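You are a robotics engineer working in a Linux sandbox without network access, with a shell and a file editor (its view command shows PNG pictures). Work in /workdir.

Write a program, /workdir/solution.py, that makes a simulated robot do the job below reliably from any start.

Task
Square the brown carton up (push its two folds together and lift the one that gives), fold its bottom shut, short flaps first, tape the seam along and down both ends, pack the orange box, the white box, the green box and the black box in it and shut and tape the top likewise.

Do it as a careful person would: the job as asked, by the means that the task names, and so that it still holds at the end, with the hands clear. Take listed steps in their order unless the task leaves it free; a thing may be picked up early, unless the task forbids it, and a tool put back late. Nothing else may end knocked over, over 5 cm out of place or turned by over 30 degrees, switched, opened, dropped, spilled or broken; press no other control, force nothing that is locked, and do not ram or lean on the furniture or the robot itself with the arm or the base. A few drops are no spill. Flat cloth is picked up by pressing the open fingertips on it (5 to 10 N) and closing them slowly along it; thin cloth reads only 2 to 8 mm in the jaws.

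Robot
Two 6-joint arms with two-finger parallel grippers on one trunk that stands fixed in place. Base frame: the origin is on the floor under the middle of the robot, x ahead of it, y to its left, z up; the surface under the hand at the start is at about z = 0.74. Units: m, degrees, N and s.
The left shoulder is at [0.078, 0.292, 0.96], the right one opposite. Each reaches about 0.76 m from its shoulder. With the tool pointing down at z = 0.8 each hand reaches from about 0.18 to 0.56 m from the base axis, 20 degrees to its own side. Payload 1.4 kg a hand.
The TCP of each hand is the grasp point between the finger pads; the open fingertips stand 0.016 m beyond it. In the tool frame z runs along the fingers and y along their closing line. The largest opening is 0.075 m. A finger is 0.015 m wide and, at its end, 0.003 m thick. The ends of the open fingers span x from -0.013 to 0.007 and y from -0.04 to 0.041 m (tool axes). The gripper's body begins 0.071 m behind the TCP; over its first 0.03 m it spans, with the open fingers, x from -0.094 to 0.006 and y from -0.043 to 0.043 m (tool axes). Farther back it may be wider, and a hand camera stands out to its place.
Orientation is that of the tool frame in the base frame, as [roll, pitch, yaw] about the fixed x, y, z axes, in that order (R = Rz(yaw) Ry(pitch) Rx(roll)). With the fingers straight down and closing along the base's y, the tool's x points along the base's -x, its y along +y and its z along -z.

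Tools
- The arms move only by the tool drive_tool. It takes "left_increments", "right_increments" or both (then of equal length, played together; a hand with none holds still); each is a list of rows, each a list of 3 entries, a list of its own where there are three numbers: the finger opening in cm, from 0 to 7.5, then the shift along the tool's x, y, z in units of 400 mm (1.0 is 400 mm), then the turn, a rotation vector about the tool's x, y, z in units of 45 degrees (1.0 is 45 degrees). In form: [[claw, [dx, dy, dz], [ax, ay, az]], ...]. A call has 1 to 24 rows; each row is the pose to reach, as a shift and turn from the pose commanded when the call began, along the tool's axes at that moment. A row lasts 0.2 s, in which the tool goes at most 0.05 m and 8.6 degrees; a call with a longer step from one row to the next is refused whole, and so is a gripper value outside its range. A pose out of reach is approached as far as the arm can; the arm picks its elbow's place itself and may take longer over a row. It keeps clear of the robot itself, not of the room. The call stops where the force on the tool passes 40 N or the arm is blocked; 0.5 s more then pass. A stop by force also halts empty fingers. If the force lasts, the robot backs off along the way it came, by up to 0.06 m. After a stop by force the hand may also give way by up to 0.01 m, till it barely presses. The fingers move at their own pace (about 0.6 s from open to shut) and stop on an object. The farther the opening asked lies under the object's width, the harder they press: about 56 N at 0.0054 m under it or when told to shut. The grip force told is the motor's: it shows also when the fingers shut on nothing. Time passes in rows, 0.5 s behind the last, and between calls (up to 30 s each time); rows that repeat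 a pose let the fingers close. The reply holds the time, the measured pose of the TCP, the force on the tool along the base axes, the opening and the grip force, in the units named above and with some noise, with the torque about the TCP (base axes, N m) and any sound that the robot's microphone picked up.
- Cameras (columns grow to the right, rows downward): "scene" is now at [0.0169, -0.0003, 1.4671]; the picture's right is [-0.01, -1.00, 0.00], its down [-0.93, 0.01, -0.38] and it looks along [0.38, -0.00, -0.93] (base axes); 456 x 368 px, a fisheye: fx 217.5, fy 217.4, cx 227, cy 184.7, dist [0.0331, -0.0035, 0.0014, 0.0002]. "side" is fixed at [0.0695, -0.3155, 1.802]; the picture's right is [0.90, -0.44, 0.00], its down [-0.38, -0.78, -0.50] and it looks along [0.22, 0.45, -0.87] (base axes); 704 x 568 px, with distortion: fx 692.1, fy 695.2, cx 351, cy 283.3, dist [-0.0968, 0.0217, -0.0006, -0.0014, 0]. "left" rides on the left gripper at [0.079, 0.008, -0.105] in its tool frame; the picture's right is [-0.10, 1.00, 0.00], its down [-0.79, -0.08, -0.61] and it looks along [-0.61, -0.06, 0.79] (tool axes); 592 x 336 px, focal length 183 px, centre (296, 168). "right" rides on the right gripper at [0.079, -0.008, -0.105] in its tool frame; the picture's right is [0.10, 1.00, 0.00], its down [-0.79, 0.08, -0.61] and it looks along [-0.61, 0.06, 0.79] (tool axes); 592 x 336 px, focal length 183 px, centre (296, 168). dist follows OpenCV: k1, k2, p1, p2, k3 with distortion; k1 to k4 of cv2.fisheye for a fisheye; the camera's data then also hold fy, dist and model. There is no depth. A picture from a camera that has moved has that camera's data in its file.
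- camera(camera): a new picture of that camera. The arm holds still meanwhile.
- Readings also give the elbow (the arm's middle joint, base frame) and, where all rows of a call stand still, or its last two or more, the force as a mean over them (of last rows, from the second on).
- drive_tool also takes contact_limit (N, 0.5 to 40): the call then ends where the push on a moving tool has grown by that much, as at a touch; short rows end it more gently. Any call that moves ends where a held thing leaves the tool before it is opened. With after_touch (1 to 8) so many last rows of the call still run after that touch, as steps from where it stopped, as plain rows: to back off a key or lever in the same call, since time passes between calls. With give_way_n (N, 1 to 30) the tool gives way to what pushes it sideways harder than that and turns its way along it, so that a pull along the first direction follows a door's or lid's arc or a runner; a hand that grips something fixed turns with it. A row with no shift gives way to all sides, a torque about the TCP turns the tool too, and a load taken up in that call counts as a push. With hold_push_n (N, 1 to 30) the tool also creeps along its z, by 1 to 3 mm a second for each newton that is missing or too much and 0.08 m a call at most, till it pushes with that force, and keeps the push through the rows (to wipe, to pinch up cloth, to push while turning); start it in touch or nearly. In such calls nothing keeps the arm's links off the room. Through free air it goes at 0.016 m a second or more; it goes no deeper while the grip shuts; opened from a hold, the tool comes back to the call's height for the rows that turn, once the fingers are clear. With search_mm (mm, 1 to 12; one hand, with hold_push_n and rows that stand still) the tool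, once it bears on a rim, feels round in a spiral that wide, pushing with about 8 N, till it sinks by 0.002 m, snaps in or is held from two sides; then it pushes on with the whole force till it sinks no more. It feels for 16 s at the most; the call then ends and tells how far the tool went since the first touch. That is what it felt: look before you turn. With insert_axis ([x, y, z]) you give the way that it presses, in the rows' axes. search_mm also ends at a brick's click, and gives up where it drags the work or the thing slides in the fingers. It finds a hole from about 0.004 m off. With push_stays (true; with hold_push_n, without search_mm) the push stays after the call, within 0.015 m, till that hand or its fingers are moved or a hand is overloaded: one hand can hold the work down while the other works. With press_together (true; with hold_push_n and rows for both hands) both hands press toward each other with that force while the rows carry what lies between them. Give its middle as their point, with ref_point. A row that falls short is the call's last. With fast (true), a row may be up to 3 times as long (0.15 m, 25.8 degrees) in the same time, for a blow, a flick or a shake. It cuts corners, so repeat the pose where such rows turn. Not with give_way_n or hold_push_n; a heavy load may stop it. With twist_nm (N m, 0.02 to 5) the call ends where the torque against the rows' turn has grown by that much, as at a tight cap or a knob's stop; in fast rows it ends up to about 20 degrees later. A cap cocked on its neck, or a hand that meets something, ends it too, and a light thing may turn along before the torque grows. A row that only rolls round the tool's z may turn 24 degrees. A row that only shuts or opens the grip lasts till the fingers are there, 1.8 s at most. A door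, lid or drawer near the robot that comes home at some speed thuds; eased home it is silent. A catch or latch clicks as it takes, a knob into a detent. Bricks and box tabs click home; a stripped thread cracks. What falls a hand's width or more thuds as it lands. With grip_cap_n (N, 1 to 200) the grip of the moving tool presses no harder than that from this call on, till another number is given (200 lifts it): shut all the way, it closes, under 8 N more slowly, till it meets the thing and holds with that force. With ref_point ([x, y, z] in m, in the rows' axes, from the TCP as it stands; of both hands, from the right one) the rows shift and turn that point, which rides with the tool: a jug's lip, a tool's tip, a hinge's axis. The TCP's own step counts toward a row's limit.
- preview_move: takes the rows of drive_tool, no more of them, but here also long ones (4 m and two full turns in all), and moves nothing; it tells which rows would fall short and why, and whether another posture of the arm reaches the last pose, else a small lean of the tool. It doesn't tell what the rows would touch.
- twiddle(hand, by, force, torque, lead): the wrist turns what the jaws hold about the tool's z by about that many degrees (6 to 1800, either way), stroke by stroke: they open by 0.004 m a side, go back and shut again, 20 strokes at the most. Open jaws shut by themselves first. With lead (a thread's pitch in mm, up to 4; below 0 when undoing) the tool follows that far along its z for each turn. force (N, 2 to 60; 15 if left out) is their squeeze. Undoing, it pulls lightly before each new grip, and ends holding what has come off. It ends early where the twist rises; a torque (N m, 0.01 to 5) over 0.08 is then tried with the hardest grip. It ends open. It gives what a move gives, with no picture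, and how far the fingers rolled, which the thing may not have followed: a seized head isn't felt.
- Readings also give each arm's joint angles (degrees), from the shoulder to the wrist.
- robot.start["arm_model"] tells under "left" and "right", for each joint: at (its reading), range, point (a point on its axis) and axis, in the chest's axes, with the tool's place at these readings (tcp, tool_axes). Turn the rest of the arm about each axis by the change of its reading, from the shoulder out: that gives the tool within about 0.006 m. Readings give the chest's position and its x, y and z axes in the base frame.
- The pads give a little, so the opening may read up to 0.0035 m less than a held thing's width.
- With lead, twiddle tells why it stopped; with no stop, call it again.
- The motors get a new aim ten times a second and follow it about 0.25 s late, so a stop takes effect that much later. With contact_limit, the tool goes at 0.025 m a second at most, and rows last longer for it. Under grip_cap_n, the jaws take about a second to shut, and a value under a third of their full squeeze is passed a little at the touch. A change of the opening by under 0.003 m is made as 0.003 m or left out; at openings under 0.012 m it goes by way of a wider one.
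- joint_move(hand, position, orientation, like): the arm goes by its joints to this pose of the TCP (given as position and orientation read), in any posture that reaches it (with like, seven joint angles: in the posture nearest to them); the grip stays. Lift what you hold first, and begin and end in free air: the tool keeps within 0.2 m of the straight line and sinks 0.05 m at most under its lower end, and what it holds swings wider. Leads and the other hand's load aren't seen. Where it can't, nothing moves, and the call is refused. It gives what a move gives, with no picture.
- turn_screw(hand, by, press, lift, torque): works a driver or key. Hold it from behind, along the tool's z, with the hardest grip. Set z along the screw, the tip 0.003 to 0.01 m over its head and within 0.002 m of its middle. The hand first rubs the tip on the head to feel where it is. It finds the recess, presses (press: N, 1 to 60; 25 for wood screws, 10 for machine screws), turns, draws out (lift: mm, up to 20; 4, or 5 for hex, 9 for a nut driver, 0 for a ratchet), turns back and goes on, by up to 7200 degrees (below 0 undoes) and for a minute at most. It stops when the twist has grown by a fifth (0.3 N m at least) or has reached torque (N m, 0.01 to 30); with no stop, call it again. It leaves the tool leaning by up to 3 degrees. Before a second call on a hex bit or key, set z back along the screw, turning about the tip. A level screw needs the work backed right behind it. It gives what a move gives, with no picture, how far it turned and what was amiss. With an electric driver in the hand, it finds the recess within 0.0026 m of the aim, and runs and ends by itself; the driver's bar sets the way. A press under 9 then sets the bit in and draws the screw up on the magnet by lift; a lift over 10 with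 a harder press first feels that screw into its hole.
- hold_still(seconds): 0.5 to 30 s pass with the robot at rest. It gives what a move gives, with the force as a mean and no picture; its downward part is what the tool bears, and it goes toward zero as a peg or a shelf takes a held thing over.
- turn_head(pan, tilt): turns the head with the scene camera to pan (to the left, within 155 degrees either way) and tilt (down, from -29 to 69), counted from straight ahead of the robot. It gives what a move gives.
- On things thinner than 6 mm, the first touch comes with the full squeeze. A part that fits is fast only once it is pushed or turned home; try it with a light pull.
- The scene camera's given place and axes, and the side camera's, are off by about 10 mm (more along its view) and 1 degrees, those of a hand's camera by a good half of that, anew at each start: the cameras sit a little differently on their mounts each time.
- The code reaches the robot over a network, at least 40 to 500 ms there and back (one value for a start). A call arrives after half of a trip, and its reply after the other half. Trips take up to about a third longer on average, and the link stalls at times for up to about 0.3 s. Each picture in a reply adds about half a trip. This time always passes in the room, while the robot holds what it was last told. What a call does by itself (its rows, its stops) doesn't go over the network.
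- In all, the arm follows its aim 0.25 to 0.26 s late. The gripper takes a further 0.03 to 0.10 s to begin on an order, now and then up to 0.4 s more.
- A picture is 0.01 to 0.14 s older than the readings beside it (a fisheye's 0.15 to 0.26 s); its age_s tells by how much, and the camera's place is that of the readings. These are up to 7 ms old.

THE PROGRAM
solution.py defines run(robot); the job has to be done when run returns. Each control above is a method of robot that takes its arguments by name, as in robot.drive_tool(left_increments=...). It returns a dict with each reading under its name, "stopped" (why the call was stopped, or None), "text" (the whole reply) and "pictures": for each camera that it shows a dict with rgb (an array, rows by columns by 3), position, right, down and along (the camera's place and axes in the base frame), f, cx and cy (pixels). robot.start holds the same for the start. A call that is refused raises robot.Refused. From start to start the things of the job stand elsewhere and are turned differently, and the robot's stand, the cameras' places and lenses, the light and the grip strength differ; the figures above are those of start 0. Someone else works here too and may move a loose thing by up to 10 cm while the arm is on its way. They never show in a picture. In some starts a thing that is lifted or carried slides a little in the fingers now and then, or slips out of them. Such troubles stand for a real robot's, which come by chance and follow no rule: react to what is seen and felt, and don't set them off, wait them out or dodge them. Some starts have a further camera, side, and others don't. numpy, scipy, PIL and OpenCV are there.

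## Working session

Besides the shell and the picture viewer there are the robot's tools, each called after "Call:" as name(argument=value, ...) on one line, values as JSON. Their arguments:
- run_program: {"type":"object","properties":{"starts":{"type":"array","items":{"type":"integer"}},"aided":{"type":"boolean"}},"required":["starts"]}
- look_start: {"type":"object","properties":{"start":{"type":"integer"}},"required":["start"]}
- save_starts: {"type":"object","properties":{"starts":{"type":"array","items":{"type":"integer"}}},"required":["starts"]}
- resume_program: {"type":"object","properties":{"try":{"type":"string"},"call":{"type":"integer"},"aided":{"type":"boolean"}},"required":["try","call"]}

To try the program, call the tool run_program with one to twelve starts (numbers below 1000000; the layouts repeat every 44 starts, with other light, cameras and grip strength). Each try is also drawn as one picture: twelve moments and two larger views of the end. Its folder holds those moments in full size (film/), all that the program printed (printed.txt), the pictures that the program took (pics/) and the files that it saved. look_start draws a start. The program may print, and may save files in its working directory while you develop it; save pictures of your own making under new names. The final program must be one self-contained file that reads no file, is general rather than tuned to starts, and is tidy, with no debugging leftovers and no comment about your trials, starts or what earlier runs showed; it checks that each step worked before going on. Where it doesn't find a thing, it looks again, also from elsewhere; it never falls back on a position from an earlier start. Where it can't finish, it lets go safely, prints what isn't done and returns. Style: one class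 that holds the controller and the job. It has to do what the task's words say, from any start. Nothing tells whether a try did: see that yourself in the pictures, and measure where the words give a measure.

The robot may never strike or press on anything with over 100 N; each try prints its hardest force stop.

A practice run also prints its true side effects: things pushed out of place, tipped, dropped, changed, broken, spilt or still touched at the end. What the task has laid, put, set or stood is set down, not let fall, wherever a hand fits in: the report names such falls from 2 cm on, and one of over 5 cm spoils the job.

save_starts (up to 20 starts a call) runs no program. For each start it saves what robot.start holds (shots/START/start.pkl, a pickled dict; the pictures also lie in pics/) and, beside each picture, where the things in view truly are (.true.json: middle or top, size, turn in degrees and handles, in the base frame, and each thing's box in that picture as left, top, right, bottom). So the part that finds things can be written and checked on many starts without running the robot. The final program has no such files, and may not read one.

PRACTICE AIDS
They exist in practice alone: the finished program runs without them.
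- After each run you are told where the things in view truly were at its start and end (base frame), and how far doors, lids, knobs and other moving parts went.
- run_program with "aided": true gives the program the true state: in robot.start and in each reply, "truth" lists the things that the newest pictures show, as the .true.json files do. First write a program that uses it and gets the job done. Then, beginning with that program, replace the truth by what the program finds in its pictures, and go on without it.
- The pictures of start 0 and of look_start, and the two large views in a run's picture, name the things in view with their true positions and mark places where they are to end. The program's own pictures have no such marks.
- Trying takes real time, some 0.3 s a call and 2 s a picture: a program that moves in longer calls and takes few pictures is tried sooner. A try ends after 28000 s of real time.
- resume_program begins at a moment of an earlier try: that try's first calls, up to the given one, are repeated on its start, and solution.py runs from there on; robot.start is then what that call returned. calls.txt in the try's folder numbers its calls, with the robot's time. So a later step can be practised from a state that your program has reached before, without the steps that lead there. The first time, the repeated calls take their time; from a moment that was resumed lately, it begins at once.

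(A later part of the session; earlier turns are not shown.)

```bash
cd /workdir; wc -l src/*.py; cat src/a_geo.py src/b_core.py
```

```text
  454 src/a_geo.py
  295 src/b_core.py
   81 src/c_calib.py
  333 src/d_makeup.py
  208 src/e_tape.py
  242 src/f_boxes.py
   52 src/g_job.py
    3 src/z_end.py
 1668 total
"""Makes up a flat carton, tapes its bottom, packs four boxes and shuts and tapes its top.

Lengths are in metres and angles in degrees. A pose is a pair (position, rotation matrix) in the
base frame. A solid is the array of corners of a convex body.
"""
import contextlib
import functools
import itertools

import cv2
import numpy as np
from scipy.ndimage import gaussian_filter1d
from scipy.spatial.transform import Rotation

LEFT, RIGHT = HANDS = ('left', 'right')
SIDE, OTHER = {LEFT: 1, RIGHT: -1}, {LEFT: RIGHT, RIGHT: LEFT}
X, Y, Z = np.eye(3)
DOWN = np.diag([-1.0, 1.0, -1.0])
TABLE = 0.74

# The arms: joint ranges, link lengths, and how far each joint yields (degrees per N m).
RANGES = np.array([[-148, 173], [-88, 118], [2, 175], [-88, 88], [2, 178], [-118, 118]], float)
SHOULDER, UPPER_ARM, WRIST = 0.02, 0.264, 0.0741
FOREARM = np.array([-0.06, 0, 0.245])
TOOL = np.array([0.044, 0, 0.1663])
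YIELD = np.array([0.17, 0.17, 0.17, 5.05, 5.05, 5.05])
FLEX = 0.00025
TIP = np.array([-0.002, 0, 0.016])
OPEN = 7.5

# The carton's inside, the half heights of its walls, its flaps and its card; the boxes.
LENGTH, WIDTH, FLAP, CARD = 0.19, 0.13, 0.065, 0.004
HALF_FLAT = (LENGTH + WIDTH) / 2
HINGES = (0.0465, 0.042, 0.0465, 0.042)
ALL_UP, HALF_IN, SHORT_IN = (0, 0, 0, 0), (0, 58, 0, 58), (0, 95, 0, 95)
CREASED, SHUT = (52, 95, 52, 95), (90, 95, 90, 95)
FLAT = np.array([0.223, 0.328, 0.01])
BOX = np.array([0.072, 0.048, 0.034])
BOXES = ('orange', 'white', 'green', 'black')
TOTE = np.array([0.19, 0.19, 0.042])

# The tape gun's frame has x from the handle to the nose and z up as it lies; it is drawn along toward -y.
ROLLER, ROLLER_RADIUS = np.array([0.1415, -0.0505, 0.003]), 0.012
SEAM = [(x, HINGES[0] + CARD / 2) for x in np.linspace(-0.085, 0.085, 18)]
ROLLER_WAY = (LENGTH / 2 + CARD + ROLLER_RADIUS, HINGES[0] + CARD / 2 + ROLLER_RADIUS)
GUN = np.array([0.307, 0.125, 0.058])
GUN_MIDDLE, GUN_WEIGHT = np.array([0.03, 0, 0]), 4.5

# For each colour: the range of log(r/g), of log(g/b) and of the brightest channel, and the mix of
# channels that sets it off best from the bench.
MAT = np.array([93, 145, 184])
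COLOURS = {
    'mat': ((-0.7, -0.28), (-0.45, -0.08), (110, 255), None),
    'brown': ((0.06, 0.36), (0.13, 0.55), (45, 255), (1, 0, -1)),
    'orange': ((0.36, 1.0), (0.15, 1.6), (60, 255), (1, 0, -1)),
    'green': ((-2.5, -0.25), (0.1, 1.2), (30, 255), (0, 1, -1)),
    'white': ((-0.12, 0.1), (-0.1, 0.1), (190, 255), (1, 0, 0)),
    'black': ((-0.2, 0.1), (-0.2, 0.1), (0, 100), (0, 0, -1)),
    'grey': ((-0.1, 0.04), (-0.08, 0.05), (115, 200), None),
    'blue': ((-2.0, -0.3), (-2.5, -0.7), (70, 255), None),
    'red': ((0.6, 3.0), (-0.3, 0.25), (70, 255), (1, -0.5, -0.5)),
}


class Failure(RuntimeError):
    """A step of the job that could not be done."""


class Stopped(Failure):
    """A move that the robot ended early."""


def vec(*values):
    return np.array(values, float)


def unit(v):
    return v / np.linalg.norm(v)


def rot(axis, degrees):
    x, y, z = axis
    cross = np.array([[0, -z, y], [z, 0, -x], [-y, x, 0]])
    angle = np.radians(degrees)
    return np.eye(3) + np.sin(angle) * cross + (1 - np.cos(angle)) * cross @ cross


def turned(rotation_vector):
    return Rotation.from_rotvec(rotation_vector, degrees=True).as_matrix()


def turn_between(start, end):
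    """The rotation vector from one orientation to another, in the axes of the first."""
    return Rotation.from_matrix(start.T @ end).as_rotvec(degrees=True)


def bearing(v):
    return np.degrees(np.arctan2(v[1], v[0]))


def wrap(angle, period):
    return (angle + period / 2) % period - period / 2


def facing(hand, lean=0, tilt=0, yaw=0, roll=0):
    """Fingers down, rolled, leant with the tips inward, tilted with the tips ahead, then yawed."""
    side = SIDE[hand]
    return rot(Z, yaw) @ rot(Y, -tilt) @ rot(X, -side * lean) @ rot(Z, side * roll) @ DOWN


def tip_at(point, axes):
    """The pose that has the fingertips at a point."""
    return point - axes @ TIP, axes


def tip_on(point, axes, normal=Z):
    """The same for shut fingers whose corner is to touch a surface there."""
    return tip_at(point + np.abs(normal @ axes) @ (0.0075, 0.003, 0) * normal, axes)


def arm_base(hand):
    return vec(0.06, 0.3 * SIDE[hand], 0.96)


def links(hand, q):
    """The shoulder, elbow, two wrist points and TCP at some joint angles, and the tool's axes."""
    side = SIDE[hand]
    steps = ((rot(Z, -side * q[0]), SHOULDER * X), (rot(Y, q[1]), UPPER_ARM * Z), (rot(Y, q[2]), FOREARM),
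             (rot(Y, q[3]), WRIST * Z), (rot(X, side * (90 - q[4])) @ rot(Z, -side * q[5]), TOOL))
    points, axes = [arm_base(hand)], np.eye(3)
    for joint, link in steps:
        axes = axes @ joint
        points.append(points[-1] + axes @ link)
    return points[1:], axes


def forward(hand, q):
    points, axes = links(hand, q)
    return points[-1], axes


def inverse(hand, position, axes):
    """The joint angles for a pose, and the reach (in mm) that the arm has left there."""
    side = SIDE[hand]
    wrist = position - axes @ TOOL - arm_base(hand)
    heading = bearing(wrist)
    local = rot(Z, -heading) @ axes
    pitch = (np.arctan2(local[0, 2], local[2, 2]) + 0.4 * np.pi) % (2 * np.pi) - 0.4 * np.pi
    out = np.hypot(*wrist[:2]) - SHOULDER - WRIST * np.sin(pitch)
    up = wrist[2] - WRIST * np.cos(pitch)
    forearm, span = np.linalg.norm(FOREARM), np.hypot(out, up)
    bend = np.arccos(np.clip((span ** 2 - UPPER_ARM ** 2 - forearm ** 2) / (2 * UPPER_ARM * forearm), -1, 1))
    shoulder = np.arctan2(out, up) - np.arctan2(forearm * np.sin(bend), UPPER_ARM + forearm * np.cos(bend))
    elbow = bend + np.arctan2(-FOREARM[0], FOREARM[2])
    q = np.degrees([0, shoulder, elbow, pitch - shoulder - elbow,
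                    np.pi / 2 + side * np.arcsin(np.clip(local[1, 2], -1, 1)),
                    -side * np.arctan2(local[1, 0], local[1, 1])])
    q[0] = -side * heading
    return q, (UPPER_ARM + forearm - span) * 1000


def arm_with_errors(hand, q, errors):
    """The tool's pose on an arm whose joints' zeros (six errors), place (three) and plumb (two) are off."""
    position, axes = forward(hand, q + errors[:6])
    plumb = rot(X, errors[9]) @ rot(Y, errors[10])
    return arm_base(hand) + plumb @ (position - arm_base(hand)) + errors[6:9], plumb @ axes


def block(low, high):
    return np.array(list(itertools.product(*zip(low, high))), float)


def placed(solid, position, axes):
    return solid @ axes.T + position


def hand_solids(opening):
    """Fingers, body, wrist and camera in the tool frame, at an opening in metres."""
    finger = vec((0.006, 0, 0.016), (-0.009, 0, 0.016), (0.006, 0.003, 0.016), (-0.009, 0.003, 0.016),
                 (0.006, 0, -0.065), (0.006, 0.024, -0.055), (-0.094, 0, -0.047), (-0.094, 0, -0.065),
                 (-0.094, 0.012, -0.055), (-0.05, 0.036, -0.06), (-0.02, 0.036, -0.06)) + opening / 2 * Y
    return [finger, finger * (1, -1, 1), block((-0.094, -0.05, -0.09), (0.006, 0.05, -0.064)),
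            block((-0.078, -0.034, -0.2), (-0.01, 0.034, -0.09)), block((0.06, -0.025, -0.127), (0.098, 0.025, -0.089))]


@functools.lru_cache
def hand_points(opening):
    """Points all over the hand, in the tool frame."""
    return np.array([a + (b - a) * share for solid in hand_solids(opening)
                     for a, b in itertools.combinations(solid, 2) for share in np.linspace(0, 1, 7)])


def clearance(pose, opening, obstacles):
    """How near a hand comes to the table or to obstacles, each a cuboid's (x, y, yaw, underside) and size."""
    points = placed(hand_points(opening), *pose[:2])
    gaps = [np.abs((points - (x, y, base + size[2] / 2)) @ rot(Z, yaw)) - size / 2 for (x, y, yaw, base), size in obstacles]
    return min([points[:, 2].min() - TABLE] + [gap.max(1).min() for gap in gaps])


def carton_solids(centre, axes, fold=90, upper=ALL_UP, lower=ALL_UP):
    """The carton's four walls, each followed by its flaps toward +z and -z, folded in by the given angles.

    In the carton's frame x runs along the long walls and z along the tube. The walls face -y, +x, +y and -x.
    """
    across = rot(Z, fold) @ X
    corner = -(LENGTH * X + WIDTH * across) / 2
    solids = []
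    for i, along in enumerate((X, across, -X, -across)):
        span, out = (LENGTH, WIDTH)[i % 2], np.cross(along, Z)
        wall = block((-CARD / 2, 0, -HINGES[i]), (span + CARD / 2, CARD, HINGES[i]))
        flap = block((CARD / 2, -CARD / 2, 0), (span - CARD / 2, CARD / 2, FLAP + i % 2 * CARD / 2))
        solids.append(placed(wall, corner, np.c_[along, out, Z]))
        for end, angle in ((1, upper[i]), (-1, lower[i])):
            flap_axes = rot(along, -end * angle) @ np.c_[along, out, end * Z]
            solids.append(placed(flap, corner + out * CARD / 2 + end * HINGES[i] * Z, flap_axes))
        corner = corner + span * along
    return [placed(solid, centre, axes) for solid in solids]


def lying(x, y, yaw, skew=0, fold=2):
    """The solids of the carton on its side, with its bottom toward the robot; flat unless a fold is given."""
    fold += skew * np.sin(np.radians(fold))
    centre = vec(x, y, TABLE + CARD + WIDTH / 2 * np.sin(np.radians(fold)))
    return carton_solids(centre, rot(Z, yaw) @ np.c_[-Y, Z, -X], fold)


def on_flaps(x, y, yaw, skew=0, upper=ALL_UP):
    """The solids of the carton standing on its open flaps, out of square by a skew."""
    return carton_solids(vec(x, y, TABLE + HINGES[0] + FLAP), rot(Z, yaw), 90 + skew, upper)


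def upright(x, y, yaw, skew=0, upper=ALL_UP):
    """The solids of the carton standing on its shut bottom."""
    return carton_solids(vec(x, y, TABLE + HINGES[0] + CARD / 4), rot(Z, yaw), 90 + skew, upper, SHUT)


def on_end(x, y, yaw, skew=0, upper=ALL_UP):
    """The solids of the carton standing on a short wall, with its open top toward the robot."""
    return carton_solids(vec(x, y, TABLE + LENGTH / 2 + CARD), rot(Z, yaw) @ rot(Y, -90), 90 + skew, upper, SHUT)


def frame_of(solids, yaw):
    """The (centre, axes) of a carton with some solids."""
    return np.mean(solids[::3], axis=(0, 1)), rot(Z, yaw)


def bounds(solids):
    """The obstacle that takes up the same room as a carton with some solids."""
    yaw = bearing(solids[0][4] - solids[0][0])
    corners = np.concatenate(solids) @ rot(Z, yaw)
    middle = rot(Z, yaw) @ (corners.min(0) + corners.max(0)) / 2
    return (*middle[:2], yaw, corners[:, 2].min()), np.ptp(corners, axis=0)


def box_solids(x, y, yaw, base=TABLE, size=BOX):
    """A box's top face and the whole box."""
    return [placed(block(size * (-0.5, -0.5, low), size * (0.5, 0.5, 1)), vec(x, y, base), rot(Z, yaw)) for low in (1, 0)]


def gun_solids(position, axes):
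    """The red parts of the tape gun: its handle and the hub of its roll."""
    hub = np.array([vec(0.035, 0.008, 0.025) + rot(Z, angle) @ (0.0365 * X) for angle in range(0, 360, 24)])
    return [placed(solid, position, axes) for solid in (block((-0.152, -0.027, -0.015), (-0.024, -0.007, 0.014)), hub)]


def gun_lying(x, y, yaw):
    return gun_solids(vec(x, y, TABLE + GUN[2] / 2), rot(Z, yaw))


def project(view, points):
    """Where points of the base frame lie in a picture."""
    local = (points - view['position']) @ view['axes']
    if view.get('model') == 'fisheye':
        radius = np.hypot(local[..., 0], local[..., 1]) + 1e-9
        angle = np.arctan2(radius, local[..., 2])
        scale = angle * np.polyval([*view['dist'][::-1], 1], angle ** 2) / radius
    else:
        scale = 1 / np.maximum(local[..., 2], 0.004)
    return local[..., :2] * scale[..., None] * (view['f'], view.get('fy', view['f'])) + (view['cx'], view['cy'])


def sample(image, pixels):
    pixels = pixels.astype(np.float32)
    return cv2.remap(image, pixels[..., 0], pixels[..., 1], cv2.INTER_LINEAR)


def is_colour(rgb, colour):
    logs = np.log(rgb + (40.0 if colour == 'black' else 3.0))
    values = (logs[..., 0] - logs[..., 1], logs[..., 1] - logs[..., 2], rgb.max(-1))
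    return np.all([(low <= value) & (value <= high) for value, (low, high) in zip(values, COLOURS[colour])], axis=0)


def balanced(rgb):
    """A picture with its exposure and colour cast taken out by the look of the bench mat, if that is in it."""
    mat = rgb[is_colour(rgb, 'mat')]
    gain = MAT / np.median(mat, axis=0) if len(mat) > 1500 else 1
    return np.where(rgb.min(-1, keepdims=True) > 236, 255, np.minimum(rgb * gain, 255)).astype(np.float32)


def shadow(view, solids):
    """The mask of the pixels that solids cover."""
    mask = np.zeros(view['rgb'].shape[:2], np.uint8)
    for solid in solids:
        if ((solid - view['position']) @ view['axes'][:, 2]).max() > 0.01:
            hull = cv2.convexHull(np.rint(project(view, solid) * 16).astype(np.int32))
            cv2.fillConvexPoly(mask, hull, 255, shift=4)
    return mask


def outline(view, solids, spacing=4):
    """Points on the unhidden silhouette of solids, as weights on their corners, and the outward normals."""
    corners = np.concatenate(solids)
    weights, tangents, first = [], [], 0
    for solid in solids:
        pixels = project(view, solid).astype(np.float32)
        hull = cv2.convexHull(pixels, returnPoints=False).ravel()
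        for i, j in zip(hull, np.roll(hull, -1)):
            count = int(min(np.linalg.norm(pixels[j] - pixels[i]) / spacing, 40))
            for share in (np.arange(count) + 1) / (count + 1):
                weights.append(np.zeros(len(corners)))
                weights[-1][[first + i, first + j]] = 1 - share, share
                tangents.append(solid[j] - solid[i])
        first += len(solid)
    weights, tangents = np.reshape(weights, (-1, len(corners))), np.reshape(tangents, (-1, 3))
    pixels = project(view, weights @ corners)
    normals = (project(view, weights @ corners + 0.01 * tangents) - pixels)[:, ::-1] * (1, -1)
    normals /= np.linalg.norm(normals, axis=1, keepdims=True)
    if not len(pixels):
        return weights, normals
    probes = pixels[:, None] + normals[:, None] * vec(-3, 2, 4)[:, None]
    keep = (sample(shadow(view, solids), probes)[:, 1:] < 128).all(1) & sample(view['clear'], probes).all(1)
    return weights[keep], normals[keep]


def find_edges(view, pixels, normals, colour, reach):
    """How far along each normal a region of some colour ends; NaN where it doesn't within reach."""
    steps = np.arange(-reach - 4, reach + 4.1, 0.5)
    probes = pixels[:, None] + normals[:, None] * steps[:, None]
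    strips = sample(view['rgb'], probes)
    fall = -gaussian_filter1d(strips @ COLOURS[colour][3], 1.6, axis=1, order=1)
    inside = is_colour(strips, colour)
    clear = sample(view['clear'], probes) > 0
    ends = (np.roll(inside, 4, 1) | np.roll(inside, 7, 1)) & ~np.roll(inside, -7, 1) & np.roll(clear, -4, 1)
    peaks = (fall >= np.roll(fall, 1, 1)) & (fall >= np.roll(fall, -1, 1)) & (fall > 2.5) & (np.abs(steps) <= reach)
< truncated lines 355-481 >
...and: None for hand in HANDS}
        self.heard = ''
        self.boxes, self.row, self.fixtures = {}, [], []
        self.flat = self.spot = self.solids = self.skew = self.floor = None
        self.gun_place = self.gun_home = self.steer = None

    # ---- Readings and motion. Poses are true ones: the arms' errors are taken out on the way. ----

    def read_pose(self, hand):
        return (np.array(self.reading[hand + '_position'], float),
                Rotation.from_euler('xyz', self.reading[hand + '_orientation'], degrees=True).as_matrix())

    def read_joints(self, hand):
        return inverse(hand, *self.read_pose(hand))[0]

    def true_pose(self, hand, q):
        return arm_with_errors(hand, q, self.arm_errors[hand])

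    def pose(self, hand):
        return self.true_pose(hand, self.read_joints(hand))

    def tip(self, hand):
        position, axes = self.pose(hand)
        return position + axes @ TIP

    def force(self, hand):
        return np.array(self.reading.get(hand + '_mean force', self.reading[hand + '_contact_force']), float)

    def opening(self, hand):
        return self.reading[hand + '_grip_width']

    def joints_for(self, hand, pose):
        """The joint readings at a pose, and the margin to the end of the arm's reach (negative beyond it)."""
        errors = self.arm_errors[hand]
        plumb = rot(X, errors[9]) @ rot(Y, errors[10])
        q, reach = inverse(hand, (pose[0] - errors[6:9] - arm_base(hand)) @ plumb + arm_base(hand), plumb.T @ pose[1])
        q = q - errors[:6]
        return q, min(reach, *(q - RANGES[:, 0]), *(RANGES[:, 1] - q))

    def margin(self, hand, pose):
        return self.joints_for(hand, pose)[1]

    def reaching(self, hand, pose_for, axes, margin=6, most=48):
        """The pose_for(axes) whose axes are tilted away from the arm's base as little as its reach allows."""
        pivot = np.cross(unit((pose_for(axes)[0] - arm_base(hand)) * (1, 1, 0)), Z)
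        poses = []
        for tilt in range(0, most + 1, 2):
            poses.append(pose_for(rot(pivot, tilt) @ axes))
            if self.margin(hand, poses[-1]) >= margin:
                break
        return max(poses, key=lambda pose: self.margin(hand, pose))

    def yielding(self, hand, q, force, point):
        """How far the joints yield while the tool exerts a force at one of its points."""
        def place(q):
            return placed(point, *self.true_pose(hand, q))
        return YIELD * [(place(q + 0.01 * e) - place(q)) @ force / np.radians(0.01) for e in np.eye(6)]

    def pushing(self, hand, pose, force, point=TIP):
        """The aim that leaves the soft arm at a pose while it exerts a force."""
        q = self.joints_for(hand, (pose[0] + FLEX * force, pose[1]))[0]
        return self.true_pose(hand, q + self.yielding(hand, q, force, point))

    def poke(self, hand, point, axes, force=0 * Z, place=tip_at):
        """The aim for shut fingers that press with their tips at a point."""
        return (*self.reaching(hand, lambda axes: self.pushing(hand, place(point, axes), force), axes), 0)

    def joint_aim(self, hand, pose):
        """The joint angles to command for a pose, with the sag under what the hand carries made up for."""
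        q = self.joints_for(hand, pose)[0]
        return q if self.burden[hand] is None else q + self.yielding(hand, q, *self.burden[hand])

    def move(self, left=(), right=(), step=0.04, hold=0, **options):
        """Leads the hands together through poses, each with an optional finger opening in cm as third entry.

        A row covers at most step metres; hold repeats the last row.
        """
        ways = {hand: way if isinstance(way, list) else [way] for hand, way in zip(HANDS, (left, right)) if way}
        rows = {hand: [] for hand in ways}
        for i in range(max(map(len, ways.values()))):
            goals = {hand: way[min(i, len(way) - 1)] for hand, way in ways.items()}
            turns = {hand: turn_between(self.aim[hand][1], goals[hand][1]) for hand in ways}
            count = int(max(max(np.linalg.norm(goals[hand][0] - self.aim[hand][0]) / step,
                                np.linalg.norm(turns[hand]) / 7.5) for hand in ways) - 1e-3) + 1
            for hand, (position, axes, *claw) in goals.items():
                start, start_axes = self.aim[hand]
                self.claw[hand] = claw[0] if claw else self.claw[hand]
                for share in np.arange(1, count + 1) / count:
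                    pose = start + (position - start) * share, start_axes @ turned(turns[hand] * share)
                    rows[hand].append((self.joint_aim(hand, pose), self.claw[hand]))
                self.aim[hand] = position, axes
        self.play({hand: rows[hand] + rows[hand][-1:] * hold for hand in rows}, **options)

    def follow(self, stages, **options):
        """Moves through stages, each of which holds a pose for every hand that takes part."""
        self.move(**{hand: [stage[hand] for stage in stages] for hand in stages[0]}, **options)

    def swing(self, left=None, right=None, hold=0):
        """Takes the hands through free air to poses, with the joints turning evenly and no dip on the way."""
        rows = {}
        for hand, goal in zip(HANDS, (left, right)):
            if goal:
                start, end = inverse(hand, *self.command[hand])[0], self.joint_aim(hand, goal)
                floor = min(self.underside(hand, start), self.underside(hand, end))
                self.aim[hand], self.claw[hand] = goal[:2], goal[2] if len(goal) > 2 else self.claw[hand]
                rows[hand] = []
                for share in [*(0.5 - 0.5 * np.cos(np.linspace(0, np.pi, 8)[1:]))] + [1] * hold:
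                    q = start + (end - start) * share
                    while self.underside(hand, q) < floor - 0.003:
                        q[1] -= 0.5
                    rows[hand].append((q, self.claw[hand]))
        self.play(rows)

    def underside(self, hand, q):
        return placed(np.concatenate(hand_solids(0.075)), *self.true_pose(hand, q))[:, 2].min()

    def play(self, rows, **options):
        """Drives rows of (joint readings, finger opening), with rows put in between where a step is too long."""
        here = {hand: inverse(hand, *self.command[hand])[0] for hand in rows}
        poses = {hand: [] for hand in rows}
        for row in zip(*rows.values()):
            goals = {hand: np.clip(q, RANGES[:, 0] + 1, RANGES[:, 1] - 1) for hand, (q, _) in zip(rows, row)}
            for count in itertools.count(1):
                parts = {hand: [forward(hand, q) for q in np.linspace(here[hand], goals[hand], count + 1)]
                         for hand in rows}
                if all(np.linalg.norm(b[0] - a[0]) < 0.048 and np.linalg.norm(turn_between(a[1], b[1])) < 8.4
                       for part in parts.values() for a, b in zip(part, part[1:])):
                    break
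            for hand, (_, claw) in zip(rows, row):
                poses[hand] += [(*pose, claw) for pose in parts[hand][1:]]
            here = goals
        for first in range(0, max(map(len, poses.values())), 24):
            increments = {}
            for hand in rows:
                origin, axes = self.command[hand]
                increments[hand + '_increments'] = [
                    [float(claw), list((position - origin) @ axes / 0.4), list(turn_between(axes, goal) / 45)]
                    for position, goal, claw in poses[hand][first:first + 24]]
                self.command[hand] = poses[hand][first:first + 24][-1][:2]
            self.reading = self.robot.drive_tool(**increments, **options)
            self.heard += str(self.reading.get('heard', ''))
            trouble = self.reading['stopped'] or next((key for key in self.reading if 'out of reach' in key), None)
            if trouble:
                self.command.update({hand: self.read_pose(hand) for hand in rows})
                self.aim.update({hand: self.pose(hand) for hand in rows})
                raise Stopped(trouble)

    def settle(self, left=None, right=None, tolerance=0.0012, tries=3):
        """Brings the hands to poses in free air, making up for what the joints' friction leaves short."""
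        goals = {hand: goal for hand, goal in zip(HANDS, (left, right)) if goal}
        self.move(hold=1, **goals)
        for _ in range(tries):
            rows = {}
            for hand, goal in goals.items():
                if np.linalg.norm(self.pose(hand)[0] - goal[0]) > tolerance:
                    short = self.joints_for(hand, goal)[0] - self.read_joints(hand)
                    rows[hand] = [(inverse(hand, *self.command[hand])[0] + 0.8 * short, self.claw[hand])] * 2
            if rows:
                self.play(rows)

    def shifted(self, hand, offset, *claw):
        return (self.aim[hand][0] + offset, self.aim[hand][1], *claw)

    def lower(self, hand, depth, force=4, step=0.003):
        """Lowers a hand step by step until something bears it; tells if that happened within a depth."""
        self.move(hold=2, **{hand: self.shifted(hand, -step * Z)})
        free = self.force(hand)[2]
        for _ in range(round(depth / step) - 1):
            self.move(hold=2, **{hand: self.shifted(hand, -step * Z)})
            if self.force(hand)[2] > free + force:
                return True
        return False

    def bear_down(self, hand, aim_for, force):
        """Finds the rise at which aim_for(rise) has a hand press down with some force."""
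        rise = 0
        for _ in range(4):
            self.move(hold=2, **{hand: aim_for(rise)})
            excess = self.force(hand)[2] - force
            if abs(excess) < 3:
                break
            rise += excess / 3500
        return rise

    def grip(self, hand, claw, rows=4, **options):
        self.move(**{hand: self.shifted(hand, 0 * Z, claw)}, hold=rows - 1, **options)

    def wait(self, seconds):
        self.reading = self.robot.hold_still(seconds=seconds)

    def park(self, *hands):
        """Swings hands out to the sides, where they hide nothing from the head."""
        self.swing(**{hand: self.true_pose(hand, self.PARKED) for hand in hands})

    def back_off(self, *hands):
        """Draws hands out of whatever they are at, and up."""
        for hand in hands:
            with contextlib.suppress(Stopped):
                self.play({hand: [(np.clip(self.read_joints(hand), RANGES[:, 0] + 7, RANGES[:, 1] - 7), self.claw[hand])]})
            position, axes = self.aim[hand] = self.pose(hand)
            position = position - 0.02 * axes[:, 2]
            high = self.reaching(hand, lambda axes: (position + max(1 - position[2], 0.03) * Z, axes), axes, 1)
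            for pose in (position, axes), high:
                with contextlib.suppress(Stopped):
                    self.move(**{hand: pose}, step=0.02)

    # ---- Pictures ----

    def robot_solids(self, camera):
        """The parts of the robot that can hide something from a camera."""
        solids = [block((0.1, y, 0.86), (0.16, y + 0.1, 0.9)) for y in np.arange(-0.4, 0.35, 0.1)]
        for hand in HANDS:
            parts = [placed(solid, *self.pose(hand)) for solid in hand_solids(self.opening(hand))]
            joints = [block(point - size, point + size)
                      for point, size in zip(links(hand, self.read_joints(hand))[0], (0.038, 0.038, 0.046, 0.04))]
            solids += parts[:3] if hand == camera else parts + [np.r_[a, b] for a, b in zip(joints, joints[1:])]
        return solids

    def corrected(self, view, arm_errors, mount_errors):
        """A view with its camera moved from where it was reported to where the errors put it."""
        position, axes = view['reported']
        if view['camera'] in HANDS:
            read, read_axes = forward(view['camera'], view['joints'])
            true, true_axes = arm_with_errors(view['camera'], view['joints'], arm_errors)
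            position, axes = true + true_axes @ read_axes.T @ (position - read), true_axes @ read_axes.T @ axes
        return dict(view, position=position + axes @ mount_errors[:3], axes=axes @ turned(mount_errors[3:]))

    def look(self, camera):
        """A new picture, with its camera's true pose and the mask of what the robot doesn't hide."""
        view = dict(self.robot.camera(camera=camera)['pictures'][camera], camera=camera)
        axes = Rotation.from_matrix(np.c_[view['right'], view['down'], view['along']]).as_matrix()
        view.update(rgb=balanced(view['rgb']), reported=(np.array(view['position'], float), axes),
                    joints=self.read_joints(camera) if camera in HANDS else None)
        view = self.corrected(view, self.arm_errors.get(camera), self.mount_errors[camera])
        view['clear'] = 255 - cv2.dilate(shadow(view, self.robot_solids(camera)), np.ones((9, 9), np.uint8))
        return view

    def viewpoints(self):
        """Pictures of the bench from one place after another, for as long as more are asked for."""
        yield self.look('scene')
        for pan in (-20, 20):
            self.robot.turn_head(pan=pan, tilt=58)
            view = self.look('scene')
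            self.robot.turn_head(pan=0, tilt=self.HEAD_TILT)
            yield view
        for hand in HANDS:
            if self.burden[hand] is None:
                self.swing(hold=2, **{hand: (vec(0.44, 0.16 * SIDE[hand], 1.08), facing(hand, 8, 16, -20 * SIDE[hand]), OPEN)})
                view = self.look(hand)
                self.park(hand)
                yield view

    def seek(self, name, find):
        """What find(view) makes of the first picture in which it finds its thing."""
        for view in self.viewpoints():
            if (found := find(view)) is not None:
                return found
        raise Failure(f'the {name} was not found')

    def seek_carton(self, name, shapes, guess, reach, turn):
        """The (x, y, yaw) of the carton, which has one of some shapes."""
        def find(view):
            fits = [(*fit_carton(view, shape, guess, reach, turn), shape) for shape in shapes]
            place, score, shape = max(fits, key=lambda fit: fit[1])
            return (place, shape) if score > 0.55 else None
        place, shape = self.seek(name, find)
        self.solids, self.skew = shape(*place), place[3]
        return place[:3]

    def confirm_carton(self):
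        """Looks, with the hands about to touch it, whether the carton is still where it was found."""
        view, centre = self.look('scene'), np.concatenate(self.solids).mean(0)

        def moved(x):
            return [placed(solid - centre, centre + (*x[:2], 0), rot(Z, x[2])) for solid in self.solids], [view]
        shift, [(points, matched)] = fit_outline(moved, np.zeros(3), (0.01, 0.01, 4), 'brown', (8, 4, 2))
        if matched < 0.4 * points or np.any(np.abs(shift) > (0.007, 0.007, 5)):
            raise Failure('the carton is not where it was')
```

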